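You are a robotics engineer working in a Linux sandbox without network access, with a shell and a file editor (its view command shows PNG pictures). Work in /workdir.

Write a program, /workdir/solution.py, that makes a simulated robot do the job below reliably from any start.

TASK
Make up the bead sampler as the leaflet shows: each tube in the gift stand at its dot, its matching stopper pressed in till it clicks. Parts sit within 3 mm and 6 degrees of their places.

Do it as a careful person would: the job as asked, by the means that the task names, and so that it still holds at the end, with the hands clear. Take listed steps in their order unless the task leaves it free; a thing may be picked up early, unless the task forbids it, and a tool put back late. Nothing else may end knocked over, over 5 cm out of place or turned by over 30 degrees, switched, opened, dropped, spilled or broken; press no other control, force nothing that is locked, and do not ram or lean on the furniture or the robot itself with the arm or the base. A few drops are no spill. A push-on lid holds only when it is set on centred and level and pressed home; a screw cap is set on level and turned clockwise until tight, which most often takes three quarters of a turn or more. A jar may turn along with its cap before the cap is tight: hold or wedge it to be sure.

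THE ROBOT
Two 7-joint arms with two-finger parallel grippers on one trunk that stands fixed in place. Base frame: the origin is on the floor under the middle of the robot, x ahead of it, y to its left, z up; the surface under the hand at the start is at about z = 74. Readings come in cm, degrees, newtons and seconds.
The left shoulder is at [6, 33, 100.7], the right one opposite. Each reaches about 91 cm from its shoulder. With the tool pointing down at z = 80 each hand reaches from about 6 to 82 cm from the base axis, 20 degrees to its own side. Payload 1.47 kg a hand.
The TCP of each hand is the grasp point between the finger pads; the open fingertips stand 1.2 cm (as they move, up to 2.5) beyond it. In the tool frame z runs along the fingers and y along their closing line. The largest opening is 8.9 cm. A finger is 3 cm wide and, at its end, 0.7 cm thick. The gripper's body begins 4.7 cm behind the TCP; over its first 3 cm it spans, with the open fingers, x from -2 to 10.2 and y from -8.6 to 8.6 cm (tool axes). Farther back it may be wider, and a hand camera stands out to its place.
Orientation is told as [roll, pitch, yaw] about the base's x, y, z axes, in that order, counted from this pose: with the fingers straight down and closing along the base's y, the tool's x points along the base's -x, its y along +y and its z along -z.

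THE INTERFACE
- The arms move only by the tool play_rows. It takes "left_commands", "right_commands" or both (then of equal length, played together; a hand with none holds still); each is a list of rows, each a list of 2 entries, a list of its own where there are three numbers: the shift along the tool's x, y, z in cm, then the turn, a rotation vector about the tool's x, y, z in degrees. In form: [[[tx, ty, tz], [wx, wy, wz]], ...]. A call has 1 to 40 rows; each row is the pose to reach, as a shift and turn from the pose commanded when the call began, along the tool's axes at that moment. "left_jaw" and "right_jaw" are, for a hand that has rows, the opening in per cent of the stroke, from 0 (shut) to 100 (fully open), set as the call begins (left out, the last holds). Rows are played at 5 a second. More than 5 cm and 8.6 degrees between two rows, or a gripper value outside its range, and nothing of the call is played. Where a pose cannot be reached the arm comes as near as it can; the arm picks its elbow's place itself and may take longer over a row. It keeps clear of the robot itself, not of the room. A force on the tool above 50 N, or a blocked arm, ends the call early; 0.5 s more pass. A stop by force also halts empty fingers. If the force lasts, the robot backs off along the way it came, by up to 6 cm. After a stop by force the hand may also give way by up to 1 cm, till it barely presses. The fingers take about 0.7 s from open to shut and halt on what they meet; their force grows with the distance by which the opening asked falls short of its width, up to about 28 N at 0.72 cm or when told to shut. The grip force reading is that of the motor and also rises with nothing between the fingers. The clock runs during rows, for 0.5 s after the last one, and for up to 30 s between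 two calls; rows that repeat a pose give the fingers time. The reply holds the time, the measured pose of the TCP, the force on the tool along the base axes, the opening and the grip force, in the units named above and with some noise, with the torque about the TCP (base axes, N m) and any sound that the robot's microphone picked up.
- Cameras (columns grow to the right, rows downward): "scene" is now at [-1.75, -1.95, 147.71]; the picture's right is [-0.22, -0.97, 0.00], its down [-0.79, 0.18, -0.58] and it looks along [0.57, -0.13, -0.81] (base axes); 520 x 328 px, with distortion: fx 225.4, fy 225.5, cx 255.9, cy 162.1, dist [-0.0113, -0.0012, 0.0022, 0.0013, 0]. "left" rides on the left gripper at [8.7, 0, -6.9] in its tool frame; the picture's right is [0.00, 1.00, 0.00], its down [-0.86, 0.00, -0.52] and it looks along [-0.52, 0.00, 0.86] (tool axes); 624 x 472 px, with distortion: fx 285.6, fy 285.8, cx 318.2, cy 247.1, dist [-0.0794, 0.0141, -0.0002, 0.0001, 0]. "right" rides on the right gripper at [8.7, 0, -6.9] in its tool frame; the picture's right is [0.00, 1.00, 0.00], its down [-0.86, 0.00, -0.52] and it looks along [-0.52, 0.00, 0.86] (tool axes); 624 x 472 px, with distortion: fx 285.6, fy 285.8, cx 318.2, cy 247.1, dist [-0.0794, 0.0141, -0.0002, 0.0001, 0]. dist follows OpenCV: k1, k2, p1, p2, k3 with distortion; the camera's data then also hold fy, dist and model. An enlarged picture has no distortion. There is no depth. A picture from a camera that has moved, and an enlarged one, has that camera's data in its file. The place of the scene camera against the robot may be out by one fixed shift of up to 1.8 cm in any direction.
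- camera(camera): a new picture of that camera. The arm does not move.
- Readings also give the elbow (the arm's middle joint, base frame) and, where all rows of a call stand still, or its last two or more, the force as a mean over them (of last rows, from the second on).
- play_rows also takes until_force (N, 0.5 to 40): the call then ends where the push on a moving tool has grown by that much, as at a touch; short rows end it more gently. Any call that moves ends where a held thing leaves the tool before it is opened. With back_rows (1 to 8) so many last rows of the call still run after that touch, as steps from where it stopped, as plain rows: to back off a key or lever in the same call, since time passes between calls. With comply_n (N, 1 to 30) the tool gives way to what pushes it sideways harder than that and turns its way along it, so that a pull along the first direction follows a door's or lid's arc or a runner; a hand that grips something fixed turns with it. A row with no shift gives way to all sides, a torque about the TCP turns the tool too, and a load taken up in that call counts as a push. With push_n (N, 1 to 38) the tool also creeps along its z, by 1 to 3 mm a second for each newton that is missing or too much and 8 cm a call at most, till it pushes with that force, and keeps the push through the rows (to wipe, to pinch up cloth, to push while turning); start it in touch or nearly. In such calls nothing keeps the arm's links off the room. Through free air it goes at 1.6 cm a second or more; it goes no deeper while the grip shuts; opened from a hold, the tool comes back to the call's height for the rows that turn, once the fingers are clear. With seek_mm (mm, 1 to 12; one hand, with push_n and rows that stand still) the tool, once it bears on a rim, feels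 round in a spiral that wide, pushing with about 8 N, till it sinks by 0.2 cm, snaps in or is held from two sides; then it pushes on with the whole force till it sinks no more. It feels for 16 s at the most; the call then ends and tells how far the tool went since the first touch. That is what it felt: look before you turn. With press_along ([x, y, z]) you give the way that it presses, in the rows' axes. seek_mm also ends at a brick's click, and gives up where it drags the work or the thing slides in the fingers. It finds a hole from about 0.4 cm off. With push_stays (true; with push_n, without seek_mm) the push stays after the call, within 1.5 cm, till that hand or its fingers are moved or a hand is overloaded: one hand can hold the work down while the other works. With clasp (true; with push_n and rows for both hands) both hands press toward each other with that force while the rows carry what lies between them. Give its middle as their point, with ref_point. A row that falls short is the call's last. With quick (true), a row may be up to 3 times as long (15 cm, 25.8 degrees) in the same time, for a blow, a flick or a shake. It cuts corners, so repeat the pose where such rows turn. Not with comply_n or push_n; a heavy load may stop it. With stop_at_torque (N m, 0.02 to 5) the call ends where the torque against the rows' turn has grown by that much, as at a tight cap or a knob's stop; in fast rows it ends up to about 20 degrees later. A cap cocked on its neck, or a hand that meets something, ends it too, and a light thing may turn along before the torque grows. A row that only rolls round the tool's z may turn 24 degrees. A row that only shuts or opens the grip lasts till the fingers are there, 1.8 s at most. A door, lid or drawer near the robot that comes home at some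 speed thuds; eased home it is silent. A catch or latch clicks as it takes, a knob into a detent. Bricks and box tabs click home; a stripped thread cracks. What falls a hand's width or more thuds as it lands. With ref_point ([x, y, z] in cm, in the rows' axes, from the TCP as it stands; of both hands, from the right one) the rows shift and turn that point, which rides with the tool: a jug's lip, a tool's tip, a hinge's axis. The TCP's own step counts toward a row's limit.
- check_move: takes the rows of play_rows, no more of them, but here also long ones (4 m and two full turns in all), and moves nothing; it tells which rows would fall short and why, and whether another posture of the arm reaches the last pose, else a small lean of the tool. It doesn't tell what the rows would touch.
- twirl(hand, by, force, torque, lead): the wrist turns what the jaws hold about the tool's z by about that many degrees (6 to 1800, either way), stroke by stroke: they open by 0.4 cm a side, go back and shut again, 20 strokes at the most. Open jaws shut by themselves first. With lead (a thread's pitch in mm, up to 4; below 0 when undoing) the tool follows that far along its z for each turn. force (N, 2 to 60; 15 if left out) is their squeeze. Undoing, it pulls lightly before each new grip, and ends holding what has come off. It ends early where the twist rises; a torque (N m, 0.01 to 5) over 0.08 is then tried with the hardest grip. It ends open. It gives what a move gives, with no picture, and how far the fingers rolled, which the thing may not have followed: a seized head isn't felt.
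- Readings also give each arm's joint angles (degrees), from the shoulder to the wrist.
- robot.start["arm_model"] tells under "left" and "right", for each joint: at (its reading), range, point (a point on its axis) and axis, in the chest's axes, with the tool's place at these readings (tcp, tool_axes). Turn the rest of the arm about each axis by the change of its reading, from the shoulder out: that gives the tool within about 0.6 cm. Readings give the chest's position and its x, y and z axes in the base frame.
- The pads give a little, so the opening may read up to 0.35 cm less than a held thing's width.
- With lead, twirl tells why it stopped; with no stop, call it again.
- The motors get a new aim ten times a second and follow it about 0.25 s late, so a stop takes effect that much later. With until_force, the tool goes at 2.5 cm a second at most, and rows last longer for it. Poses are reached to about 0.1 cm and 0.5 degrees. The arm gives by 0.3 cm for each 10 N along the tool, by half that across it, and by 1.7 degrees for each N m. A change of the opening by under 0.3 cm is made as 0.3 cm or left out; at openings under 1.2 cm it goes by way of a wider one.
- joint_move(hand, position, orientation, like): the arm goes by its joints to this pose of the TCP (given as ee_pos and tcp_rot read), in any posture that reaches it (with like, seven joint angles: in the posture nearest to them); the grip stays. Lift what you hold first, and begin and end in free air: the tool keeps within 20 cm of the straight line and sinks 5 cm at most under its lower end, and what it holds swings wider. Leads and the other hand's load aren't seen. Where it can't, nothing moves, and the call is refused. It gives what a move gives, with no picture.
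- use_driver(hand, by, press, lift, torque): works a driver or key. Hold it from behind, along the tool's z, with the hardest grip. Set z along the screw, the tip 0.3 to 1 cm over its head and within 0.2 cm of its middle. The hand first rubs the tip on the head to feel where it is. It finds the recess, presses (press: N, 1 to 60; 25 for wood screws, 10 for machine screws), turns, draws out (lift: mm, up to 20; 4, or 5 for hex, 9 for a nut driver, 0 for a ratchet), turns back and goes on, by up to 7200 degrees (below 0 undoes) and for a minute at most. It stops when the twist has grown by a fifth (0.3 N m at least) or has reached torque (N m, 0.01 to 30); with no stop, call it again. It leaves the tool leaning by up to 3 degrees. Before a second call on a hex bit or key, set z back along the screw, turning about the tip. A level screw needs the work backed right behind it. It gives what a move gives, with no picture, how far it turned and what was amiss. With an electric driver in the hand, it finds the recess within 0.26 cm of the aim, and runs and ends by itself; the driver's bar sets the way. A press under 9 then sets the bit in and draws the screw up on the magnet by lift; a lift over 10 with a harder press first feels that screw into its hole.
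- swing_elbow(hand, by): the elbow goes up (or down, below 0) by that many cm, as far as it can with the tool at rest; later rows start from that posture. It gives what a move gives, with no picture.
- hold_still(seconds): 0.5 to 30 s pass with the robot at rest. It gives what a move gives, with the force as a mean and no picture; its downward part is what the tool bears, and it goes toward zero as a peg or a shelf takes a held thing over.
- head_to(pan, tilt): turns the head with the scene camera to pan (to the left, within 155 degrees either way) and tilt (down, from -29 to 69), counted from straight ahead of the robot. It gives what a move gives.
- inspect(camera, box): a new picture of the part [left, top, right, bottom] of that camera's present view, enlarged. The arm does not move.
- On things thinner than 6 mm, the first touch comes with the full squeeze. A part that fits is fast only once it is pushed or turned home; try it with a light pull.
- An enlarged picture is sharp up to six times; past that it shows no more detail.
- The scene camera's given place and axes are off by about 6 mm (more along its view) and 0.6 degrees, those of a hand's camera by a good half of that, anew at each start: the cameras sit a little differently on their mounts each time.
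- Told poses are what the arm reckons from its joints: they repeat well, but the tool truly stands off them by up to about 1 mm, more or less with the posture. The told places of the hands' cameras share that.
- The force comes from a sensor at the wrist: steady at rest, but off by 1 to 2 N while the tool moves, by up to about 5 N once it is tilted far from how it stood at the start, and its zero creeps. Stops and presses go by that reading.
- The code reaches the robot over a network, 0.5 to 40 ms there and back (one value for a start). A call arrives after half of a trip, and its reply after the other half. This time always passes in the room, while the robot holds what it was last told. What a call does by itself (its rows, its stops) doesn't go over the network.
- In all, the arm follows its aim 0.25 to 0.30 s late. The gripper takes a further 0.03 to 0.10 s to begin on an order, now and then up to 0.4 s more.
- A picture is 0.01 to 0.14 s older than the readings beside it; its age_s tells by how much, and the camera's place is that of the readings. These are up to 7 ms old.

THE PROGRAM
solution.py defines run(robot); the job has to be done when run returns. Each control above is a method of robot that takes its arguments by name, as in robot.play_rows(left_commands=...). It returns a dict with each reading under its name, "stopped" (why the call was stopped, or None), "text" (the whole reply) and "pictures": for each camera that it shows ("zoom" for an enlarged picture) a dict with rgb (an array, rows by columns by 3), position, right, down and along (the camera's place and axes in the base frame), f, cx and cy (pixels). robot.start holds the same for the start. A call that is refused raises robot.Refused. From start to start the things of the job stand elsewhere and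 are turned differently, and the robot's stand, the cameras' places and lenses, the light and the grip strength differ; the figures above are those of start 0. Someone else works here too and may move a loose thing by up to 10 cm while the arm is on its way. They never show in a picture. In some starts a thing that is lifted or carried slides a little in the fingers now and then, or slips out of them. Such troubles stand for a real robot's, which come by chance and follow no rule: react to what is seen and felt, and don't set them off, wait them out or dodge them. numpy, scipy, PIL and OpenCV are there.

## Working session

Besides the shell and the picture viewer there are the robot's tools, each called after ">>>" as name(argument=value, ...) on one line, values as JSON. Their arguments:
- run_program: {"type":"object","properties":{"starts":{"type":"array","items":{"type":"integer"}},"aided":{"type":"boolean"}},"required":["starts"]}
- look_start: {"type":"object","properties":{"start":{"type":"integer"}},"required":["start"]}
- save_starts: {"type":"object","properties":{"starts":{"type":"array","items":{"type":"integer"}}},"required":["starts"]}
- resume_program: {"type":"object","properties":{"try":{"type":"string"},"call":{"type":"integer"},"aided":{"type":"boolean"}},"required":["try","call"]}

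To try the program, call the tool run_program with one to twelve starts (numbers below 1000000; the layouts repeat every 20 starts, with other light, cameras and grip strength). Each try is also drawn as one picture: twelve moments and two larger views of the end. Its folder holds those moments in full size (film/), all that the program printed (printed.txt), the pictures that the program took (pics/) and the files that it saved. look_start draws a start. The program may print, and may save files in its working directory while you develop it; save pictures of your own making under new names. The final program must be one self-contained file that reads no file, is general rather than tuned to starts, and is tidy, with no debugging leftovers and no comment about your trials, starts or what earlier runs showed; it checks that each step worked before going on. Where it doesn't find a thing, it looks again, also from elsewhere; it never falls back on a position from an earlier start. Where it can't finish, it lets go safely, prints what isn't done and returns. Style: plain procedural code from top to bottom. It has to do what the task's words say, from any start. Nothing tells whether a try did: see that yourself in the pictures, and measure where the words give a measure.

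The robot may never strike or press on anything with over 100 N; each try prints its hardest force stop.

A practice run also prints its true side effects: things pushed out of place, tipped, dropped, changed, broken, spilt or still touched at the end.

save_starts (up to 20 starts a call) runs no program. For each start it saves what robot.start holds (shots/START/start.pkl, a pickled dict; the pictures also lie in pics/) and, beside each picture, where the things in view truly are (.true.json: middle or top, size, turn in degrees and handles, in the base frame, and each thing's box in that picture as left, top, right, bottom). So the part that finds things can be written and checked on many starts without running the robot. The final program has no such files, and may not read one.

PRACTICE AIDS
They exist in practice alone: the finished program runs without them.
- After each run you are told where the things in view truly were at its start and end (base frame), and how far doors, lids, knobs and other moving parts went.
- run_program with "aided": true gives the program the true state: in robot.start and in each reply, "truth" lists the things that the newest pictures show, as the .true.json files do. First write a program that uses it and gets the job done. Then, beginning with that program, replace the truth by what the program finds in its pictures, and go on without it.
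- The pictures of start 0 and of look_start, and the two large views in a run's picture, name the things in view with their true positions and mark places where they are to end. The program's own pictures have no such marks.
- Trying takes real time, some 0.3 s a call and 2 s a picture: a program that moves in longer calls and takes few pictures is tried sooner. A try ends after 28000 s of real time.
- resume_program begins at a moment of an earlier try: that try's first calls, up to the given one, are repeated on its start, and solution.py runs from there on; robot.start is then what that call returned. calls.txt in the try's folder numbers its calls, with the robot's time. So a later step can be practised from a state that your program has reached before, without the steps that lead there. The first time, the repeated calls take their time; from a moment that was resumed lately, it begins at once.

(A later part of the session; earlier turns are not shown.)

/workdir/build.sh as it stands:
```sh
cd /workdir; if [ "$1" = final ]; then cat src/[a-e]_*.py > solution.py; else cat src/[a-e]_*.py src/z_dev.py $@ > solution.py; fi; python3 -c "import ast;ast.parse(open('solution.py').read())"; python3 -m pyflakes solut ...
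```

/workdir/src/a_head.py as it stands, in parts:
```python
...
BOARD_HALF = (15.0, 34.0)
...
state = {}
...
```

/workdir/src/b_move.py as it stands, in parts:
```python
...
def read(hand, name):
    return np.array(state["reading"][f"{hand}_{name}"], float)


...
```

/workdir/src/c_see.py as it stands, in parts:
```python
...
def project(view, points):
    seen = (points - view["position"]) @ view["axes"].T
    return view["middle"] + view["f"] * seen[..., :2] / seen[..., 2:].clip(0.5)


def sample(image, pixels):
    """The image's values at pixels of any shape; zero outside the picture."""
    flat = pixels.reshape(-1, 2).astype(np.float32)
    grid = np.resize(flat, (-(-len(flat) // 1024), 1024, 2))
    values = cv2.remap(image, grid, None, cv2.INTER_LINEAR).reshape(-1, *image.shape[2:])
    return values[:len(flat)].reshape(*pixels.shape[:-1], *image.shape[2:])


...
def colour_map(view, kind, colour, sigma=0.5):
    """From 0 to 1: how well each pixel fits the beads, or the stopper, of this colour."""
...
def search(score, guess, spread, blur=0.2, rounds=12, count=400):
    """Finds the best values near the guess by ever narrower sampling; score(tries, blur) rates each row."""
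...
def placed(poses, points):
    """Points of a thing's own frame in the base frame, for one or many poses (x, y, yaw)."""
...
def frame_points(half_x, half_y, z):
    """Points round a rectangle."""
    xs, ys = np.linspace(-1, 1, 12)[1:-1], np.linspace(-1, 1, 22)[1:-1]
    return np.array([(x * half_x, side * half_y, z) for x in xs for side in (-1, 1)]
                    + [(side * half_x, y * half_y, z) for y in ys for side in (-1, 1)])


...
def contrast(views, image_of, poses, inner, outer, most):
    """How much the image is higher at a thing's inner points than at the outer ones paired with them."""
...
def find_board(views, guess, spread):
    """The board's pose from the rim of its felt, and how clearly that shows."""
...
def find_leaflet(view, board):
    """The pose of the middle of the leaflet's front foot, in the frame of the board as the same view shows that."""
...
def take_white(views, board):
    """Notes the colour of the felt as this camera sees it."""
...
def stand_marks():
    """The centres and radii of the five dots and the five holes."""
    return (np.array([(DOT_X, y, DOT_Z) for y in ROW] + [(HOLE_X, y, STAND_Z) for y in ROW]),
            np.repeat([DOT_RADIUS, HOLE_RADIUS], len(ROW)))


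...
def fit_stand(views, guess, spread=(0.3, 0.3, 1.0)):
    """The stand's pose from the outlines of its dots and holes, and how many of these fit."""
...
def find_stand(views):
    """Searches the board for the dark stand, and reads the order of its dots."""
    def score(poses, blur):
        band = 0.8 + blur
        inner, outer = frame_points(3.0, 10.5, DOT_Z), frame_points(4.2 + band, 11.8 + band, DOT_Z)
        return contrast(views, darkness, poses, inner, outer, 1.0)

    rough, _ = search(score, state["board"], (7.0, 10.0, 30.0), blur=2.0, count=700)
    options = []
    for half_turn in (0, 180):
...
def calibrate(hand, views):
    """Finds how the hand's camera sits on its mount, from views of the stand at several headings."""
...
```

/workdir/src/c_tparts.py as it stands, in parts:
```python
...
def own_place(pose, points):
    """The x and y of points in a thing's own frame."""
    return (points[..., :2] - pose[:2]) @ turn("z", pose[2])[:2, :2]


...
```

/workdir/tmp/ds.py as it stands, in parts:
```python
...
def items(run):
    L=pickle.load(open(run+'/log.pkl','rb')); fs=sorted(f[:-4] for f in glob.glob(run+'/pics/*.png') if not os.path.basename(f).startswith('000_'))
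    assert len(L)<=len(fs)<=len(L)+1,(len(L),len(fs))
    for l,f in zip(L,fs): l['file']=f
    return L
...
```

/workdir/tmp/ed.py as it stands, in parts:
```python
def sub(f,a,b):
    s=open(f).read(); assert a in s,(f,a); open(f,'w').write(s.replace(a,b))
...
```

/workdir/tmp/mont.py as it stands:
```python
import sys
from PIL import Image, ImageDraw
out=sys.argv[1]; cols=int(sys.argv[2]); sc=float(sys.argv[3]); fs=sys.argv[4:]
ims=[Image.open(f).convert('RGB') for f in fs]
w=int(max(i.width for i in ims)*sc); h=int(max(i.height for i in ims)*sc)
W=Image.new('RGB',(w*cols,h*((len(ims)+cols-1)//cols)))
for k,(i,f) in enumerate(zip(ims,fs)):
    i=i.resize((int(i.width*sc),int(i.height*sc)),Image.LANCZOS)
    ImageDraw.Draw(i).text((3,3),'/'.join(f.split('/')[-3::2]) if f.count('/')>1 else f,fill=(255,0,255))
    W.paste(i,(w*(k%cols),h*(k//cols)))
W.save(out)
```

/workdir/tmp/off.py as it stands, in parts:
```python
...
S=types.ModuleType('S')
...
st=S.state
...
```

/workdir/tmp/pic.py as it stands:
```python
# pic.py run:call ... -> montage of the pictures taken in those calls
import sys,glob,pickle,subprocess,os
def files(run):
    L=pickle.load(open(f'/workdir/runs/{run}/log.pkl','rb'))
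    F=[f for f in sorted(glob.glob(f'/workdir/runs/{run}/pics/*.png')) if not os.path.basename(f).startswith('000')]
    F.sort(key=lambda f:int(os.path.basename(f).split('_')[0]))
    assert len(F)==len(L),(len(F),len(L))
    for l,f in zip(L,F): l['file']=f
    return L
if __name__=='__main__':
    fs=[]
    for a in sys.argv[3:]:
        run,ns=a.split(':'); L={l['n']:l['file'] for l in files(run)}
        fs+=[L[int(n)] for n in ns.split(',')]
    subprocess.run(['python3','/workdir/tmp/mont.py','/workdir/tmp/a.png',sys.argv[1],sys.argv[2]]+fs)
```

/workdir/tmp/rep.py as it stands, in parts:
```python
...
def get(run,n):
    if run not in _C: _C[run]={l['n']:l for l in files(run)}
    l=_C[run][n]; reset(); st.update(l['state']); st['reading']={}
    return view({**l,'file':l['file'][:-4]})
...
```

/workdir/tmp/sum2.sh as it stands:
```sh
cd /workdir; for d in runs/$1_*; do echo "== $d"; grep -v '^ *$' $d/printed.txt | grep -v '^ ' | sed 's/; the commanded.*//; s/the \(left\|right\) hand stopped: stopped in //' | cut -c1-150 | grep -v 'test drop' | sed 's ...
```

>>> run_program(starts=[722,725,728,729,732,734], aided=true)

```text
start 722: the program ran to its end; ended at 1048 s after 538 calls; force stops 0; side effects: none; picture: runs/068_start722/film.png
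truly, at the start (base frame, cm): red bead tube middle [61.5, 21.5, 79.2], turned -90.0 degrees; orange bead tube middle [51.8, 31.8, 78.9], turned 110.0 degrees; yellow bead tube middle [47.4, 22.1, 78.9], turned 116.0 degrees; green bead tube middle [58.2, 16.3, 78.9], turned 28.0 degrees; blue bead tube middle [65.1, 30.4, 78.9], turned -132.0 degrees; red stopper middle [48.8, -27.0, 76.2], turned -157.0 degrees; orange stopper middle [64.7, -10.1, 76.2], turned -128.0 degrees; yellow stopper middle [56.0, -23.5, 76.2], turned 86.0 degrees; green stopper middle [65.0, -28.3, 76.2], turned -52.0 degrees; blue stopper middle [46.7, -19.9, 76.2], turned -69.0 degrees; walnut gift stand middle [57.5, -2.0, 77.0], turned -90.0 degrees; cream project board middle [55.0, -2.0, 75.8], turned -90.0 degrees
truly, at the end (base frame, cm): red bead tube middle [58.1, 6.4, 79.7], turned -90.0 degrees; orange bead tube middle [58.1, 2.2, 79.7], turned 109.0 degrees; yellow bead tube middle [58.0, -2.0, 79.7], turned 115.0 degrees; green bead tube middle [58.1, -6.2, 79.7], turned 27.0 degrees; blue bead tube middle [57.9, -10.5, 79.7], turned -133.0 degrees; red stopper middle [58.1, 6.4, 83.7], turned -157.0 degrees; orange stopper middle [58.1, 2.2, 83.7], turned -39.0 degrees; yellow stopper middle [58.0, -2.0, 83.7], turned 85.0 degrees; green stopper middle [74.7, -0.9, 75.0], turned -82.0 degrees; blue stopper middle [57.9, -10.5, 83.7], turned -70.0 degrees

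start 725: the program ran to its end; ended at 139 s after 93 calls; force stops 0; side effects: none; picture: runs/068_start725/film.png
truly, at the start (base frame, cm): red bead tube middle [51.5, 16.5, 79.2], turned -90.0 degrees; orange bead tube middle [35.2, 21.6, 78.9], turned 57.0 degrees; yellow bead tube middle [37.9, 8.6, 78.9], turned -81.0 degrees; green bead tube middle [51.5, 11.0, 79.2], turned -90.0 degrees; blue bead tube middle [51.5, 22.0, 79.2], turned -90.0 degrees; red stopper middle [34.6, -36.1, 76.2], turned 162.0 degrees; orange stopper middle [48.3, -24.2, 76.2], turned 35.0 degrees; yellow stopper middle [46.0, -29.8, 76.2], turned 149.0 degrees; green stopper middle [54.2, -31.8, 76.2], turned 44.0 degrees; blue stopper middle [44.1, -25.4, 76.2], turned -90.0 degrees; walnut gift stand middle [47.5, -7.0, 77.0], turned -90.0 degrees; cream project board middle [45.0, -7.0, 75.8], turned -90.0 degrees; leaflet middle [74.5, -14.5, 87.3], turned -82.0 degrees
truly, at the end (base frame, cm): red bead tube middle [51.5, 16.5, 79.2], turned -90.0 degrees; orange bead tube middle [35.2, 21.6, 78.9], turned 57.0 degrees; yellow bead tube middle [37.9, 8.6, 78.9], turned -81.0 degrees; green bead tube middle [51.5, 11.0, 79.2], turned -90.0 degrees; blue bead tube middle [51.5, 22.0, 79.2], turned -90.0 degrees; red stopper middle [34.6, -36.1, 76.2], turned 162.0 degrees; orange stopper middle [48.3, -24.2, 76.2], turned 35.0 degrees; yellow stopper middle [46.0, -29.8, 76.2], turned 149.0 degrees; green stopper middle [54.2, -31.8, 76.2], turned 44.0 degrees; blue stopper middle [44.1, -25.4, 76.2], turned -90.0 degrees

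start 728: the program ran to its end; ended at 616 s after 378 calls; force stops 0; side effects: none; picture: runs/068_start728/film.png
truly, at the start (base frame, cm): red bead tube middle [61.5, 26.5, 79.2], turned -90.0 degrees; orange bead tube middle [53.0, 29.2, 79.2], turned -90.0 degrees; yellow bead tube middle [45.5, 25.1, 78.9], turned 90.0 degrees; green bead tube middle [61.5, 21.0, 79.2], turned -90.0 degrees; blue bead tube middle [61.5, 32.0, 79.2], turned -90.0 degrees; red stopper middle [49.3, -29.3, 76.2], turned 31.0 degrees; orange stopper middle [55.4, -13.6, 76.2], turned -59.0 degrees; yellow stopper middle [57.0, -20.0, 76.2], turned -90.0 degrees; green stopper middle [59.9, -34.4, 75.0], turned -16.0 degrees; blue stopper middle [48.6, -16.1, 76.2], turned -173.0 degrees; walnut gift stand middle [57.5, 3.0, 77.0], turned -90.0 degrees; cream project board middle [55.0, 3.0, 75.8], turned -90.0 degrees; leaflet middle [85.9, 13.9, 87.3], turned -98.0 degrees
truly, at the end (base frame, cm): red bead tube middle [57.9, 11.4, 79.7], turned -89.0 degrees; orange bead tube middle [57.9, 7.2, 79.7], turned -91.0 degrees; yellow bead tube middle [57.9, 3.0, 79.7], turned 89.0 degrees; green bead tube middle [58.0, -1.2, 79.7], turned -90.0 degrees; blue bead tube middle [58.0, -5.4, 79.7], turned -90.0 degrees; red stopper middle [57.9, 11.4, 83.7], turned 30.0 degrees; orange stopper middle [57.9, 7.2, 83.7], turned -60.0 degrees; yellow stopper middle [57.9, 3.0, 83.7], turned -90.0 degrees; green stopper middle [58.0, -1.2, 83.7], turned 13.0 degrees; blue stopper middle [58.0, -5.4, 83.7], turned -173.0 degrees

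start 729: the program ran to its end; ended at 911 s after 545 calls; force stops 0; side effects: none; picture: runs/068_start729/film.png
truly, at the start (base frame, cm): red bead tube middle [51.5, 21.5, 79.2], turned -90.0 degrees; orange bead tube middle [39.4, 29.9, 78.9], turned -127.0 degrees; yellow bead tube middle [37.5, 19.3, 78.9], turned 26.0 degrees; green bead tube middle [51.5, 16.0, 79.2], turned -90.0 degrees; blue bead tube middle [51.6, 37.2, 75.1], turned -179.0 degrees; red stopper middle [45.0, -30.1, 76.2], turned -45.0 degrees; orange stopper middle [48.8, -19.6, 76.2], turned -180.0 degrees; yellow stopper middle [47.0, -25.0, 76.2], turned -90.0 degrees; green stopper middle [51.0, -26.9, 76.2], turned -5.0 degrees; blue stopper middle [42.4, -23.3, 76.2], turned 75.0 degrees; walnut gift stand middle [47.5, -2.0, 77.0], turned -90.0 degrees; cream project board middle [45.0, -2.0, 75.8], turned -90.0 degrees; leaflet middle [76.9, -3.8, 87.3], turned -81.0 degrees
truly, at the end (base frame, cm): red bead tube middle [48.0, 6.4, 79.7], turned -87.0 degrees; orange bead tube middle [48.0, 2.2, 79.7], turned -125.0 degrees; yellow bead tube middle [48.1, -2.0, 79.7], turned 27.0 degrees; green bead tube middle [48.1, -6.2, 79.7], turned -89.0 degrees; blue bead tube middle [48.2, -10.4, 79.7], turned -44.0 degrees; red stopper middle [48.0, 6.4, 83.7], turned -44.0 degrees; orange stopper middle [48.0, 2.2, 83.7], turned -179.0 degrees; yellow stopper middle [48.1, -2.0, 83.7], turned 167.0 degrees; green stopper middle [48.1, -6.2, 83.7], turned -6.0 degrees; blue stopper middle [48.2, -10.4, 83.7], turned 65.0 degrees

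start 732: the program ran to its end; ended at 689 s after 425 calls; force stops 0; side effects: none; picture: runs/068_start732/film.png
truly, at the start (base frame, cm): red bead tube middle [51.5, 16.5, 79.2], turned -90.0 degrees; orange bead tube middle [42.6, 24.9, 78.9], turned -111.0 degrees; yellow bead tube middle [33.2, 13.0, 78.9], turned -120.0 degrees; green bead tube middle [51.5, 11.0, 79.2], turned -90.0 degrees; blue bead tube middle [51.1, 26.1, 78.9], turned -87.0 degrees; red stopper middle [36.6, -35.3, 76.2], turned 123.0 degrees; orange stopper middle [51.0, -25.0, 76.2], turned -90.0 degrees; yellow stopper middle [47.0, -30.0, 76.2], turned -90.0 degrees; green stopper middle [54.1, -36.0, 76.2], turned -157.0 degrees; blue stopper middle [33.7, -27.8, 76.2], turned -54.0 degrees; walnut gift stand middle [47.5, -7.0, 77.0], turned -90.0 degrees; cream project board middle [45.0, -7.0, 75.8], turned -90.0 degrees; leaflet middle [74.6, -17.8, 87.3], turned -92.0 degrees
truly, at the end (base frame, cm): red bead tube middle [47.9, 1.3, 79.7], turned -91.0 degrees; orange bead tube middle [47.9, -2.9, 79.7], turned -111.0 degrees; yellow bead tube middle [47.9, -7.1, 79.7], turned -121.0 degrees; green bead tube middle [48.0, -11.3, 79.7], turned 131.0 degrees; blue bead tube middle [48.0, -15.4, 79.7], turned -73.0 degrees; red stopper middle [47.9, 1.3, 83.7], turned 123.0 degrees; orange stopper middle [47.9, -2.8, 83.7], turned -104.0 degrees; yellow stopper middle [47.9, -7.1, 83.7], turned -119.0 degrees; green stopper middle [48.0, -11.3, 83.7], turned -157.0 degrees; blue stopper middle [48.0, -15.4, 83.7], turned -54.0 degrees; leaflet middle [74.6, -17.8, 87.3], turned -92.0 degrees

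start 734: the program ran to its end; ended at 619 s after 381 calls; force stops 0; side effects: none; picture: runs/068_start734/film.png
truly, at the start (base frame, cm): red bead tube middle [64.7, 23.0, 78.9], turned -89.0 degrees; orange bead tube middle [52.9, 28.4, 78.9], turned 105.0 degrees; yellow bead tube middle [44.2, 21.1, 78.9], turned -32.0 degrees; green bead tube middle [61.5, 16.0, 79.2], turned -90.0 degrees; blue bead tube middle [61.0, 31.2, 78.9], turned 89.0 degrees; red stopper middle [55.3, -31.1, 76.2], turned 8.0 degrees; orange stopper middle [64.0, -13.3, 76.2], turned -94.0 degrees; yellow stopper middle [57.6, -22.4, 76.2], turned -49.0 degrees; green stopper middle [62.2, -27.7, 76.2], turned -93.0 degrees; blue stopper middle [50.6, -11.3, 76.2], turned 107.0 degrees; walnut gift stand middle [57.5, -2.0, 77.0], turned -90.0 degrees; cream project board middle [55.0, -2.0, 75.8], turned -90.0 degrees
truly, at the end (base frame, cm): red bead tube middle [58.0, 6.4, 79.7], turned -88.0 degrees; orange bead tube middle [58.0, 2.1, 79.7], turned 119.0 degrees; yellow bead tube middle [58.0, -2.1, 79.7], turned -32.0 degrees; green bead tube middle [58.0, -6.3, 79.7], turned -91.0 degrees; blue bead tube middle [58.0, -10.5, 79.7], turned 87.0 degrees; red stopper middle [58.0, 6.4, 83.7], turned 5.0 degrees; orange stopper middle [58.0, 2.1, 83.7], turned -4.0 degrees; yellow stopper middle [58.0, -2.1, 83.7], turned -49.0 degrees; green stopper middle [58.0, -6.3, 83.7], turned -118.0 degrees; blue stopper middle [58.0, -10.5, 83.7], turned 31.0 degrees
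```

```bash
cd /workdir; sh tmp/sum2.sh 068; grep -v '^ *$' runs/068_start725/printed.txt | cut -c1-200; ls runs/068_start725/pics | grep png | tr '\n' ' '
```

```text
== runs/068_start722
 1 d:green stopper; 12 green stopper: no hand has a clear way to it.; 1 Not done: green stopper.; 1 least elbow room (6.3, 322); 1 cpu 260 mem 462;
== runs/068_start725
 2 Looking again: the gift stand is not to be seen.; 1 Giving up: the gift stand is not to be seen.; 1 Not done: red tube, orange tube, yellow tube, green tube, blue tube, red stopper, orange stopper, yellow stopper, green stopper, blue stopper.; 1 least elbow room (15.8, 26); 1 cpu 12 mem 353;
== runs/068_start728
 1 d:yellow tube; 1 d:orange tube; 1 d:green stopper; 1 bead sampler is made up.; 1 least elbow room (8.9, 262); 1 cpu 100 mem 460;
== runs/068_start729
 1 d:green tube; 1 d:red tube; 1 d:yellow stopper; 1 blue stopper: it is not between the fingers.; 1 d:blue stopper; 1 bead sampler is made up.; 1 least elbow room (13.1, 370); 1 cpu 170 mem 475;
== runs/068_start732
 1 d:green tube; 1 d:orange stopper; 1 d:yellow stopper; 1 bead sampler is made up.; 1 least elbow room (8.6, 396); 1 cpu 109 mem 462;
== runs/068_start734
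 1 red stopper: it is not between the fingers.; 1 d:red stopper; 1 d:green stopper; 1 bead sampler is made up.; 1 least elbow room (11.3, 319); 1 cpu 136 mem 537;
  #4 6s find_workplace (array([43.95, -9.44,  0.18]), array([20.2 , -8.47,  6.98])) [0.1]
  #13 18s find_stand (array([47.03, -6.68,  0.36]), 'roygb') [1.1]
  #21 31s calibrate (array([-0.25,  0.11,  0.34,  0.31,  0.28,  0.17]), array([47.59, -7.01,  0.44])) [0.5]
Looking again: the gift stand is not to be seen.
  #34 50s find_workplace (array([43.91, -9.4 ,  0.15]), array([20.25, -8.54,  7.16])) [0.1]
  #43 62s find_stand (array([47.6 , -6.92,  0.39]), 'roygb') [1.1]
  #51 74s calibrate (array([-0.16,  0.04,  0.32,  0.48,  0.5 ,  0.25]), array([47.58, -7.01,  0.43])) [0.5]
Looking again: the gift stand is not to be seen.
  #64 94s find_workplace (array([43.91, -9.44,  0.18]), array([20.24, -8.47,  7.13])) [0.1]
  #73 107s find_stand (array([47.67, -6.93,  0.31]), 'roygb') [1.0]
  #81 119s calibrate (array([-0.23,  0.19,  0.34,  0.21,  0.26,  0.44]), array([47.55, -6.94,  0.69])) [0.5]
Giving up: the gift stand is not to be seen.
Not done: red tube, orange tube, yellow tube, green tube, blue tube, red stopper, orange stopper, yellow stopper, green stopper, blue stopper.
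least elbow room (15.8, 26)
cpu 12 mem 353
000_left.png 000_right.png 000_scene.png 005_scene.png 007_left.png 011_left.png 013_left.png 016_left.png 018_left.png 022_left.png 025_left.png 030_right.png 033_right.png 035_right.png 037_right.png 041_scene.png 043_left.png 047_left.png 049_left.png 051_left.png 054_left.png 057_left.png 061_left.png 066_right.png 069_right.png 071_right.png 074_right.png 077_scene.png 079_left.png 083_left.png 085_left.png 088_left.png 090_left.png 094_left.png 097_left.png 102_right.png 104_right.png 107_right.png 109_right.png 
```

View /workdir/runs/068_start725/film.png

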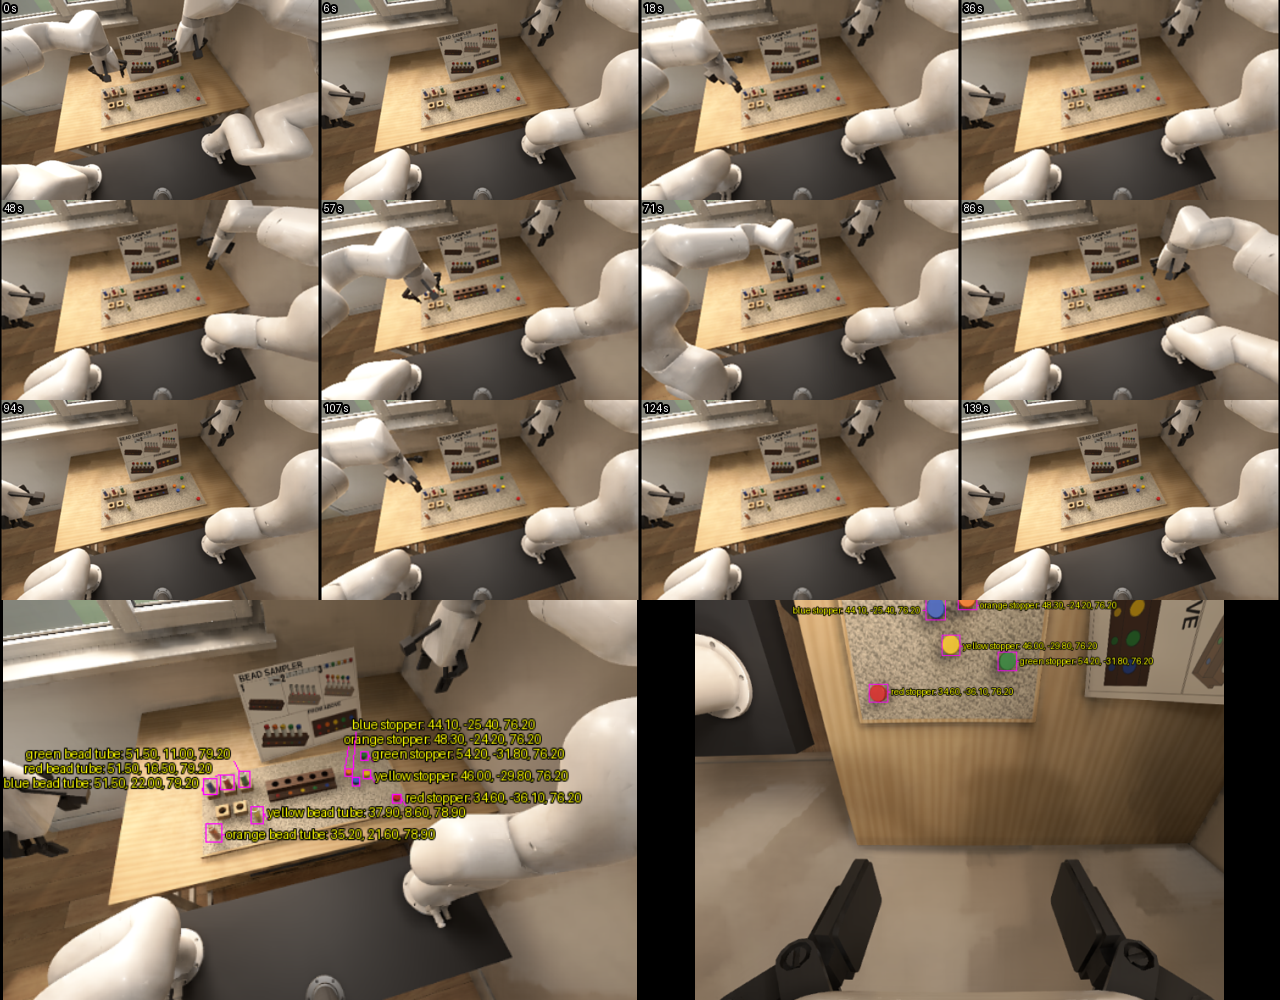

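```bash
cd /workdir; cat tmp/rep.py; sed -n 1,140p src/c_see.py
```

```text
from off import *
from pic import files
_C={}
def get(run,n):
    if run not in _C: _C[run]={l['n']:l for l in files(run)}
    l=_C[run][n]; reset(); st.update(l['state']); st['reading']={}
    return view({**l,'file':l['file'][:-4]})
def d(x): return f"{x['colour']} {x['kind']} {x['centre']} ax{x['axis']} o{x.get('outline',0):.2f} t{x.get('tint',0):.2f} m{S.merit(x) if 'tint' in x else 0:.2f}"
def outline(v,p):
    ring,_=S.circle(28); fr,_=S.own_frames(v,p['centre'][None],p['axis'][None])
    return draw(v,np.vstack([p['centre']+(r*ring+h*S.UP)@fr[0] for h,r,*_ in S.RIMS[p['kind']]]))


# ---------------------------------------------------------------- pictures

def mount_corrected(position, axes, error):
    """A camera's place and axes (right, down, along) with its mounting error taken out."""
    return position + error[:3] @ axes, Rotation.from_rotvec(error[3:], degrees=True).as_matrix() @ axes


def make_view(camera, picture):
    """A picture without distortion, with its camera's data and a mask that leaves out the fingers."""
    f, cx, cy = picture["f"], picture["cx"], picture["cy"]
    rgb = np.ascontiguousarray(picture["rgb"], np.uint8)
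    if "dist" in picture:
        lens = np.array([[f, 0, cx], [0, picture["fy"], cy], [0, 0, 1]])
        rgb = cv2.undistort(rgb, lens, np.asarray(picture["dist"], float), None,
                            np.array([[f, 0, cx], [0, f, cy], [0, 0, 1]]))
    told = np.array(picture["position"], float), np.array([picture[k] for k in ("right", "down", "along")], float)
    view = {"camera": camera, "rgb": rgb, "told": told, "f": f, "middle": np.array([cx, cy])}
    view["position"], view["axes"] = mount_corrected(*told, state["mount"][camera])
    view["free"] = np.ones(rgb.shape[:2], np.float32)
    if camera in SIDE:
        view["tool"] = position, axes = tool_frame(camera)
        gap = float(read(camera, "finger_gap"))
        inner, back = gap / 2, retreat(gap)
        for side in (1, -1):
            for ys, zs in (((inner, inner + 1.4), (-1.6, 2.6)), ((inner - 0.5, inner + 5.2), (-4.0, -1.6))):
                corners = box_points((-1.6, 1.6), ys, zs, 99) * (1, side, 1) - (0, 0, back)
                pixels = project(view, position + corners @ axes.T).clip(-9000, 9000).astype(np.int32)
                cv2.fillConvexPoly(view["free"], cv2.convexHull(pixels), 0)
    return view


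def look(camera):
    return make_view(camera, call("camera", camera=camera)["pictures"][camera])


def look_closely(hand, points, margin):
    """An enlarged picture of these points, with that margin around them."""
    lens = state["robot"].start["pictures"][hand]
    position, axes = tool_frame(hand)
    whole = {"position": position + axes @ state["lens"][hand][0], "axes": state["lens"][hand][1] @ axes.T,
             "f": lens["f"], "middle": np.array([lens["cx"], lens["cy"]])}
    points = np.atleast_2d(points)
    pixels = project(whole, np.vstack([points + step * whole["axes"][k] for k in (0, 1) for step in (-margin, margin)]))
    size = np.array(lens["rgb"].shape[1::-1], float)
    half = size / 2 * np.clip((np.ptp(pixels, axis=0) / size).max(), 0.2, 0.95)
    middle = np.clip((pixels.min(0) + pixels.max(0)) / 2, half, size - half)
    box = [int(value) for value in (*(middle - half), *(middle + half))]
    return make_view(hand, call("inspect", camera=hand, box=box)["pictures"]["zoom"])


def project(view, points):
    seen = (points - view["position"]) @ view["axes"].T
    return view["middle"] + view["f"] * seen[..., :2] / seen[..., 2:].clip(0.5)


def sample(image, pixels):
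    """The image's values at pixels of any shape; zero outside the picture."""
    flat = pixels.reshape(-1, 2).astype(np.float32)
    grid = np.resize(flat, (-(-len(flat) // 1024), 1024, 2))
    values = cv2.remap(image, grid, None, cv2.INTER_LINEAR).reshape(-1, *image.shape[2:])
    return values[:len(flat)].reshape(*pixels.shape[:-1], *image.shape[2:])


def pixels_per_cm(view, point):
    return view["f"] / max(3.0, (point - view["position"]) @ view["axes"][2])


def blurred(image, sigma):
    return cv2.GaussianBlur(np.asarray(image, np.float32), (0, 0), max(0.3, min(sigma, 12.0)))


def hsv_of(view):
    """Hue, saturation and brightness, with the board's felt as white."""
    if "hsv" not in view:
        balanced = blurred(view["rgb"], 0.8) / state["white"][view["camera"]]
        view["hsv"] = cv2.split(cv2.cvtColor(balanced, cv2.COLOR_RGB2HSV))
    return view["hsv"]


def ramp(values, low, high):
    return ((values - low) / (high - low)).clip(0, 1)


def softened(maps, sigma):
    """The sharp map of a set of maps, blurred by about that many pixels; also the blur's level."""
    level = int(round(np.log2(max(sigma, 0.5))))
    if level not in maps:
        maps[level] = blurred(maps["sharp"], 2.0 ** level)
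    return maps[level], level


def colour_map(view, kind, colour, sigma=0.5):
    """From 0 to 1: how well each pixel fits the beads, or the stopper, of this colour."""
    if view.get("tint of") != (kind, colour):
        hue, saturation, value = hsv_of(view)
        low, high, faint, dark = HUES[kind][colour]
        past = (hue - (low + high) / 2 + 180) % 360 - 180
        view["tint of"] = kind, colour
        view["tints"] = {"sharp": ramp((high - low) / 2 - abs(past), -3, 3) * ramp(saturation, faint, faint + 0.14)
                         * ramp(value, dark, dark + 0.12) * view["free"]}
    return softened(view["tints"], sigma)[0]


def edge_map(view, sigma):
    """Edge strength as a vector at twice the edge's angle, so that light and dark sides count alike."""
    if "edges" not in view:
        image = np.log(blurred(view["rgb"], 1.1) + 25)
        du, dv = (cv2.Sobel(image, cv2.CV_32F, *order, scale=1 / 8) for order in ((1, 0), (0, 1)))
        uu, vv, uv = (du * du).mean(2), (dv * dv).mean(2), (du * dv).mean(2)
        view["edges"] = {"sharp": np.dstack([uu - vv, 2 * uv]) * (4.0 / (uu + vv + 2e-4) ** 0.7)[..., None]}
    return softened(view["edges"], sigma)


def edge_fit(view, points, tangents, blur):
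    """How strongly the picture has edges at these outline points, running along these tangents."""
    pixels = project(view, points)
    along = project(view, points + 0.05 * tangents) - pixels
    du, dv = along[..., 0], along[..., 1]
    image, level = edge_map(view, blur * pixels_per_cm(view, points.reshape(-1, 3)[0]))
    edges = sample(image, pixels) * 1.3 ** max(level, 0)
    return (edges[..., 0] * (dv * dv - du * du) - edges[..., 1] * 2 * du * dv) / (du * du + dv * dv + 1e-6)


def search(score, guess, spread, blur=0.2, rounds=12, count=400):
    """Finds the best values near the guess by ever narrower sampling; score(tries, blur) rates each row."""
    dice = np.random.default_rng(1)
    best, shape = np.array(guess, float), np.diag(np.array(spread, float))
    for step in range(rounds):
        tries = best + dice.standard_normal((count * (3 if step == 0 else 1), len(best))) @ shape.T
        tries[0] = best
        values = score(tries, blur * (0.015 / blur) ** min(1.0, step / (rounds - 4)))
        order = np.argsort(-values)
        best = tries[order[0]]
        near = tries[order[:count // 14]] - best
        shape = np.linalg.cholesky(0.75 * near.T @ near / len(near) + 0.1 * shape @ shape.T + 1e-10 * np.eye(len(best)))
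    return best, values[order[0]]
```

```bash
cd /workdir; python3 -c "
from PIL import Image
n=['030_right','033_right','035_right','037_right','007_left','011_left']
W=Image.new('RGB',(1872,944))
for i,k in enumerate(n): W.paste(Image.open(f'runs/068_start725/pics/{k}.png').convert('RGB').resize((624,472)),(624*(i%3),472*(i//3)))
W.save('tmp/v725.png')"
```

```text
(no output)
```

View /workdir/tmp/v725.png

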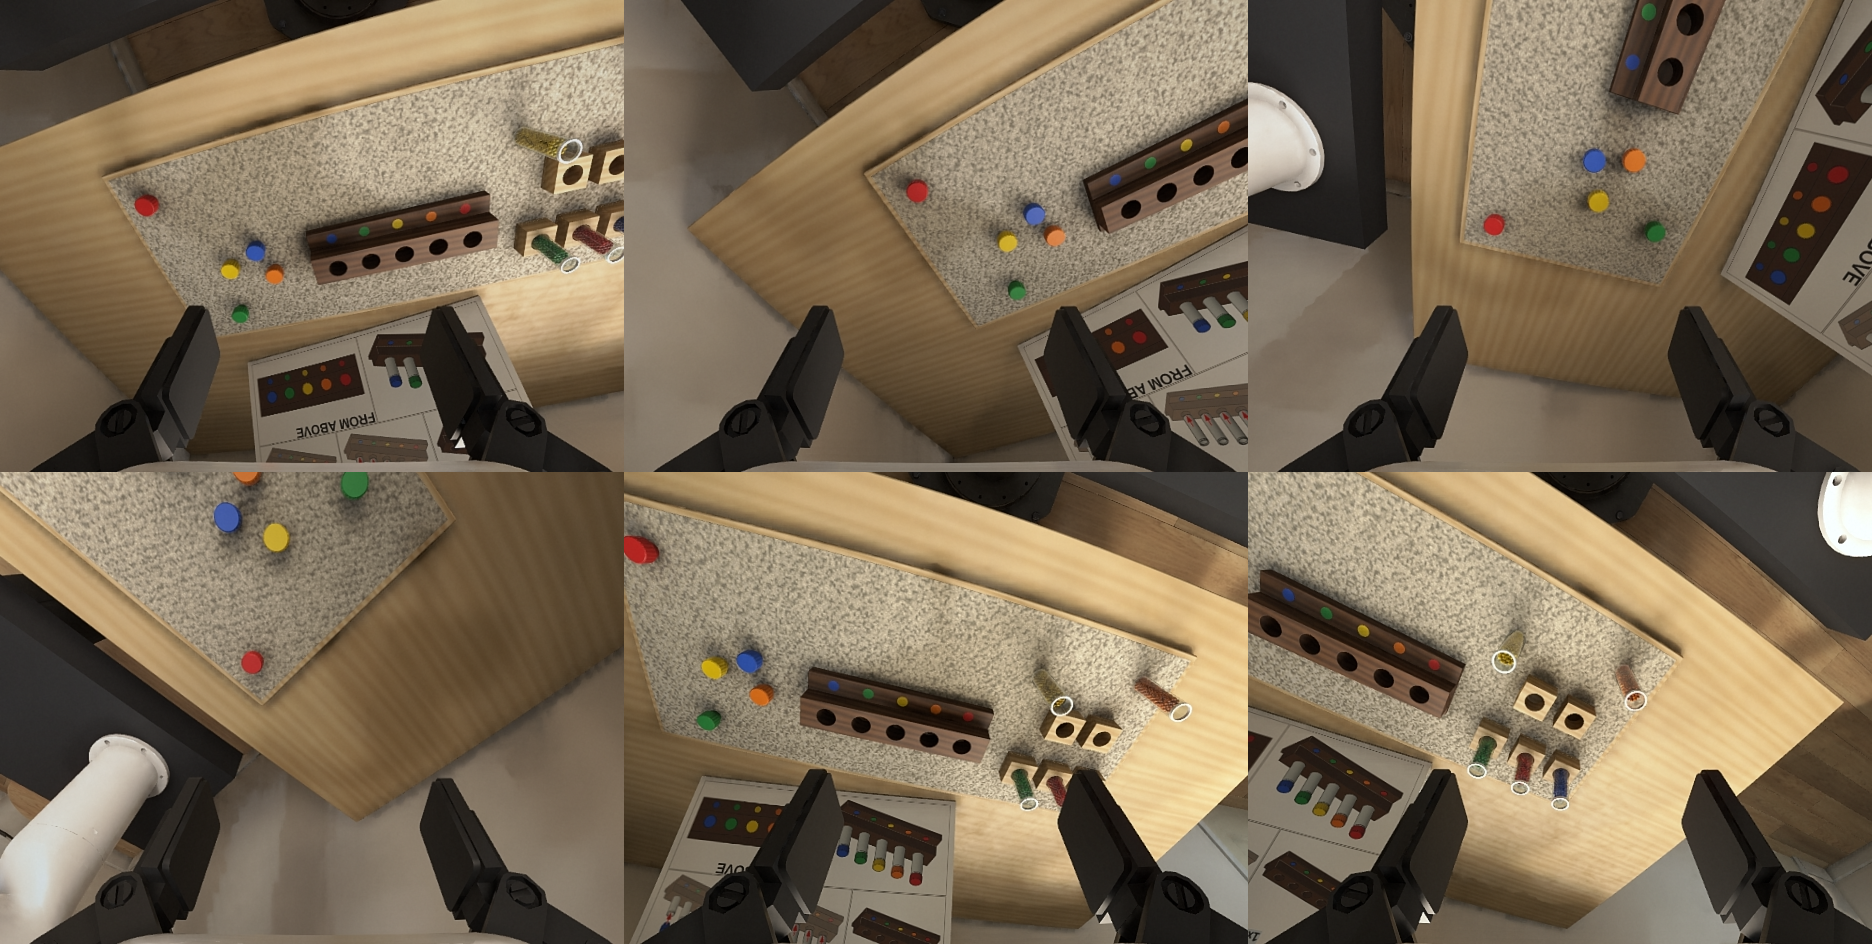

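```bash
cd /workdir; sh build.sh final; cat tmp/off.py | head -40; cat > tmp/s725.py <<'E'
from rep import *
run='068_start725'
from pic import files
L=files(run)
ns=[l['n'] for l in L if l['hand']=='right']
print(ns)
for k in range(0,12,4):
    vs=[get(run,n) for n in ns[k:k+4]]
    S.take_white(vs,st['board'])
    def score(poses, blur):
        band = 0.8 + blur
        inner, outer = S.frame_points(3.0, 10.5, S.DOT_Z), S.frame_points(4.2 + band, 11.8 + band, S.DOT_Z)
        return S.contrast(vs, S.darkness, poses, inner, outer, 1.0)
    rough,_=S.search(score, st["board"], (7.0, 10.0, 30.0), blur=2.0, count=700); print('rough',rough,_)
    for g in (rough,rough+(0,0,180),np.array([47.5,-7,0])):
        pose,marks=S.fit_stand(vs,g,(0.8,0.6,2.5))
        dots=S.placed(pose,S.stand_marks()[0][:5])
        t=np.array([sum(S.sample(S.colour_map(v,'stopper',c),S.project(v,dots)) for v in vs) for c in S.COLOURS])
        print(pose,marks,t.argmax(0),t.max(0))
    for v in vs[:3]: print('   single',S.fit_stand([v],np.array([47.5,-7,0]),(0.8,0.6,2.5)))
E
cd tmp; python3 s725.py
```

```text
import sys,types,json,pickle,time,numpy as np,cv2,glob,os
sys.path.insert(0,'/workdir/tmp')
from geo import load
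from ds import *
from PIL import Image
from scipy.spatial.transform import Rotation
S=types.ModuleType('S')
exec(compile(''.join(open(f).read() for f in sorted(glob.glob('/workdir/src/[a-e]_*.py'))),'sol','exec'),S.__dict__)
st=S.state
def reset():
    st.clear(); st.update(mount={k:np.zeros(6) for k in('left','right','scene')},white={k:np.ones(3,np.float32)*180 for k in('left','right','scene')},parts={},reading={})
def view(l):
    h=l.get('hand','scene')
    if h!='scene':
        p,A=l['frame']; st['reading'].update({h+'_ee_pos':p,h+'_tcp_rot':Rotation.from_matrix(A@np.diag([-1,1,-1.])).as_euler('xyz',degrees=True),h+'_finger_gap':l['gap']})
    return S.make_view(h,load(l['file']))
def draw(v,pts,col=(255,0,255),im=None):
    im=np.ascontiguousarray(v['rgb'].clip(0,255).astype(np.uint8)) if im is None else im
    for u in S.project(v,np.reshape(pts,(-1,3))):
        if abs(u).max()<5000: cv2.circle(im,(int(u[0]*16),int(u[1]*16)),14,col,-1,cv2.LINE_AA,4)
    return im
def sheet(ims,cols,name='/workdir/tmp/a.png',sc=1):
    ims=[cv2.resize(i,(int(624*sc),int(472*sc)),interpolation=cv2.INTER_AREA) for i in ims]; ims+=[0*ims[0]]*(-len(ims)%cols)
    Image.fromarray(np.vstack([np.hstack(ims[k:k+cols]) for k in range(0,len(ims),cols)])).save(name)
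np.set_printoptions(precision=2,suppress=True,linewidth=170)
[25, 27, 29, 31, 55, 57, 59, 61, 85, 87, 89, 91]
rough [ 19.44 -33.56  -1.04] 0.33407676
[ 17.87 -33.28  -1.21] 0 [0 0 0 0 0] [0. 0. 0. 0. 0.]
[ 19.   -32.78 179.18] 0 [0 0 0 0 0] [0. 0. 0. 0. 0.]
[47.93 -7.36 -0.47] 10 [0 1 2 3 4] [1. 1. 2. 2. 3.]
   single (array([47.97, -7.22, -0.2 ]), 10)
   single (array([47.9 , -7.47, -0.12]), 6)
   single (array([47.6 , -7.62, -0.09]), 2)
rough [ 19.34 -33.52  -0.51] 0.33747464
[ 17.86 -33.39  -1.07] 0 [0 0 0 0 0] [0. 0. 0. 0. 0.]
[ 19.01 -32.31 179.49] 0 [0 0 0 0 0] [0. 0. 0. 0. 0.]
[47.97 -7.34 -0.55] 10 [0 1 2 3 4] [1. 1. 2. 2. 3.]
   single (array([48.02, -7.21, -0.26]), 10)
   single (array([47.92, -7.46, -0.15]), 6)
   single (array([47.6 , -7.54, -0.21]), 2)
rough [ 19.28 -33.62  -0.35] 0.35005862
[ 17.86 -33.41  -1.26] 0 [0 0 0 0 0] [0. 0. 0. 0. 0.]
[ 18.92 -32.85 178.79] 0 [0 0 0 0 0] [0. 0. 0. 0. 0.]
[47.93 -7.36 -0.39] 10 [0 1 2 3 4] [1. 1. 2. 2. 3.]
   single (array([47.98, -7.23, -0.25]), 10)
   single (array([47.89, -7.46, -0.08]), 6)
   single (array([47.64, -7.63, -0.49]), 3)
```

```bash
cd /workdir; sed -n 141,184p src/c_see.py; ls runs/*/log.pkl | wc -l; cat tmp/pic.py | head -20; nproc
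```

```text
# ---------------------------------------------------------------- the board, the leaflet and the stand

def placed(poses, points):
    """Points of a thing's own frame in the base frame, for one or many poses (x, y, yaw)."""
    poses, points = np.asarray(poses, float)[..., None, :], np.asarray(points, float)
    cos, sin = np.cos(np.radians(poses[..., 2])), np.sin(np.radians(poses[..., 2]))
    x, y, z = np.atleast_2d(points).T
    result = np.stack([poses[..., 0] + cos * x - sin * y, poses[..., 1] + sin * x + cos * y, z + 0 * cos], -1)
    return result[..., 0, :] if points.ndim == 1 else result


def frame_points(half_x, half_y, z):
    """Points round a rectangle."""
    xs, ys = np.linspace(-1, 1, 12)[1:-1], np.linspace(-1, 1, 22)[1:-1]
    return np.array([(x * half_x, side * half_y, z) for x in xs for side in (-1, 1)]
                    + [(side * half_x, y * half_y, z) for y in ys for side in (-1, 1)])


def greyness(view):
    """Higher on felt and paper than on wood."""
    if "grey" not in view:
        rgb = blurred(view["rgb"], 1.0) + 10
        view["grey"] = np.log(rgb[..., 2] / rgb[..., 0])
    return view["grey"]


def darkness(view):
    """Higher on the stand than on the felt."""
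    if "dark" not in view:
        view["dark"] = ramp(blurred(view["rgb"][..., 1], 0.8) / state["white"][view["camera"]][1], 0.6, 0.35)
    return view["dark"]


def contrast(views, image_of, poses, inner, outer, most):
    """How much the image is higher at a thing's inner points than at the outer ones paired with them."""
    total = 0.0
    for view in views:
        pixels = [project(view, placed(poses, points)) for points in (inner, outer)]
        both = sample(view["free"], pixels[0]) * sample(view["free"], pixels[1])
        step = sample(image_of(view), pixels[0]) - sample(image_of(view), pixels[1])
        total = total + (both * step.clip(-most, most)).mean(-1) / most
    return total / len(views)


191
# pic.py run:call ... -> montage of the pictures taken in those calls
import sys,glob,pickle,subprocess,os
def files(run):
    L=pickle.load(open(f'/workdir/runs/{run}/log.pkl','rb'))
    F=[f for f in sorted(glob.glob(f'/workdir/runs/{run}/pics/*.png')) if not os.path.basename(f).startswith('000')]
    F.sort(key=lambda f:int(os.path.basename(f).split('_')[0]))
    assert len(F)==len(L),(len(F),len(L))
    for l,f in zip(L,F): l['file']=f
    return L
if __name__=='__main__':
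    fs=[]
    for a in sys.argv[3:]:
        run,ns=a.split(':'); L={l['n']:l['file'] for l in files(run)}
        fs+=[L[int(n)] for n in ns.split(',')]
    subprocess.run(['python3','/workdir/tmp/mont.py','/workdir/tmp/a.png',sys.argv[1],sys.argv[2]]+fs)
2
```

```bash
cd /workdir/tmp; cat > coarse.py <<'E'
from rep import *
import re
BD={0:(50,-12),1:(55,-2),2:(55,-2),3:(45,-2),4:(55,-7),5:(45,-7),6:(65,-7),8:(55,3),9:(45,-2),10:(60,-7),11:(55,3),12:(45,-7),13:(55,-12),14:(55,-2),15:(55,-12),16:(50,-12),17:(65,-7),18:(50,3),19:(55,-2)}
runs={}
for f in sorted(glob.glob('/workdir/runs/*/log.pkl')):
    r=f.split('/')[-2]
    if r>='028' and os.path.exists(f'/workdir/runs/{r}/pics/000_scene.png') and 'find_workplace' in open(f'/workdir/runs/{r}/printed.txt').read(400): runs[int(r.split('start')[1].split('_')[0])]=r
_rng=np.random.default_rng; SEED=[1]; np.random.default_rng=lambda s:_rng(SEED[0])
def first(run):
    try: L=files(run)
    except AssertionError: return None
    return L
E
cat > c1.py <<'E'
from coarse import *
part=int(sys.argv[1]); out=[]
for i,(k,run) in enumerate(sorted(runs.items())):
    if i%2!=part: continue
    L=first(run)
    if not L: continue
    v=get(run,[l['n'] for l in L if l['hand']=='scene'][0]); res=[]
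    for SEED[0] in range(1,11):
        b,c=S.find_board([v],(55.,0,0),(9.,9,6)); lf=S.find_leaflet(v,b); res.append([*b,c,*lf])
    res=np.array(res); med=np.median(res,0); dev=abs(res-med)
    bad=(dev[:,:2].max(1)>0.8)|(dev[:,2]>1.5); lb=~bad&((dev[:,4]>0.8)|(dev[:,5]>1.5)|(dev[:,6]>2.5))
    out.append((bad.sum(),lb.sum(),med[3]))
    err=med[:2]-BD.get(k%20,med[:2])
    if bad.any() or lb.any() or abs(err).max()>3: print(run,med,err,'bad',res[bad][:,:4].tolist() and res[bad][:,:4],'leaf',res[lb][:,4:] if lb.any() else '')
out=np.array(out); print(len(out),out[:,:2].sum(0),out[:,2].min())
E
(python3 c1.py 0 > c1_0.txt &  python3 c1.py 1 > c1_1.txt; wait); cat c1_0.txt c1_1.txt | cut -c1-220
```

```text
066_start713 [ 51.97 -11.15  -0.03   0.44  21.62   2.92   6.04] [-3.03  0.85] bad [] leaf 
066_start717 [ 66.07 -10.16  -0.27   0.52  23.56   3.   -12.32] [ 1.07 -3.16] bad [] leaf 
59 [0. 0.] 0.36495624482631683
037_start145 [45.4  -3.98  0.46  0.47 20.58 -9.22  7.31] [0.4  3.02] bad [] leaf 
58 [0. 0.] 0.37326985597610474
```

```bash
cd /workdir/tmp; cp ../src/c_see.py c_see_old.py; cat > c2.py <<'E'
from coarse import *
part=int(sys.argv[1]); NS=int(sys.argv[2]); tot=fail=0
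for i,(k,run) in enumerate(sorted(runs.items())):
    if i%2!=part: continue
    L=first(run)
    if not L: continue
    groups=[]
    for h in('left','right'):
        g=[l['n'] for l in L if l['hand']==h and 'look_over' in l['by']][:4]
        if len(g)==4: groups.append((h,g))
    g=[l for l in L if 'look_at_stand' in l['by']]
    if len(g)>=2 and g[-1]['hand']==g[-2]['hand']: groups.append(('end',[l['n'] for l in g[-2:]]))
    for name,g in groups:
        vs=[get(run,n) for n in g]
        st['white']=dict(st['white'])
        if name!='end': S.take_white(vs,st['board'])
        before=st['stand'].copy(); res=[]
        for SEED[0] in range(1,NS+1):
            st['stand']=before.copy()
            try: S.find_stand(vs); ok=''.join(c[0] for c in st['order']); res.append((ok,st['stand']))
            except S.Trouble: res.append((None,None))
        true=np.array(BD.get(k%20,st['board'][:2]))+(2.5,0)
        bad=[r for r in res if r[0] is None or abs(r[1][:2]-true).max()>(1.5 if k%20 in BD else 4) or r[0]!='roygb']
        tot+=NS; fail+=len(bad)
        if bad: print(run,name,len(bad),bad[:2],flush=True)
print(tot,fail)
E
python3 - <<'E'
from ed import *
sub('../src/c_see.py','''        return contrast(views, darkness, poses, inner, outer, 1.0)

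    rough, _ = search(score, state["board"], (7.0, 10.0, 30.0), blur=2.0, count=700)
''','''        on_board = (abs(own_place(state["board"], poses)) < np.array(BOARD_HALF) - (1.5, 8.0)).all(-1)
        return contrast(views, darkness, poses, inner, outer, 1.0) - 2.0 * ~on_board

    rough, _ = max(search(score, state["stand"], (2.5, 2.5, 8.0), blur=1.0, count=300),
                   search(score, state["board"], (7.0, 10.0, 30.0), blur=2.0, count=700), key=lambda found: found[1])
''')
E
(timeout 570 python3 c2.py 0 2 > c2_0.txt &  timeout 570 python3 c2.py 1 2 > c2_1.txt; wait); cat c2_0.txt c2_1.txt | cut -c1-220
```

```text
298 0
300 0
```

```bash
cd /workdir/tmp; cat > c3.py <<'E'
from coarse import *
part=int(sys.argv[1]); out=[]; R=_rng(5+part)
ls=S.least_squares; rec=[]
def spy(f,x,**k):
    r=ls(f,x,**k); rec.append(((len(r.fun)-7)//2,np.median(abs(r.fun[7:])))); return r
S.least_squares=spy
for i,(k,run) in enumerate(sorted(runs.items())):
    if i%2!=part or run<'033': continue
    L=first(run)
    if not L: continue
    for h in('left','right'):
        g=[l['n'] for l in L if l['hand']==h and 'survey' in l['by'] and 'look_over' not in l['by']][:3]
        if len(g)<3: continue
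        vs=[get(run,n) for n in g]; SEED[0]=1
        try: S.calibrate(h,vs)
        except S.Trouble: print('FAIL',run,h)
        out.append((*rec[-1],k,h=='left'))
    g=[l for l in L if 'look_at_stand' in l['by']]
    if len(g)>=2 and g[-1]['hand']==g[-2]['hand']:
        vs=[get(run,l['n']) for l in g[-2:]]; true=st['stand'].copy(); a=R.uniform(0,7); SEED[0]=k
        st['stand']=true+(R.uniform(2,10)*np.cos(a),R.uniform(2,10)*np.sin(a),R.uniform(-20,20))
        try:
            S.find_stand(vs)
            if abs(st['stand']-true)[:2].max()>0.7: print('WRONG',run,st['stand'],true)
        except S.Trouble: print('NOTFOUND',run)
out=np.array(out); print(len(out)); print(out[np.argsort(out[:,0])[:5]]); print(out[np.argsort(-out[:,1])[:5]])
E
(timeout 570 python3 c3.py 0 > c3_0.txt &  timeout 570 python3 c3.py 1 > c3_1.txt; wait); cat c3_0.txt c3_1.txt | cut -c1-220; grep -l "Looking again" ../runs/0[3-6]*/printed.txt
```

```text
../runs/032_start146/printed.txt
../runs/068_start725/printed.txtTraceback (most recent call last):
  File "/workdir/tmp/c3.py", line 2, in <module>
    part=int(sys.argv[1]); out=[]; R=_rng(5+part)
                                     ^^^^
NameError: name '_rng' is not defined
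Traceback (most recent call last):
  File "/workdir/tmp/c3.py", line 2, in <module>
    part=int(sys.argv[1]); out=[]; R=_rng(5+part)
                                     ^^^^
NameError: name '_rng' is not defined
```

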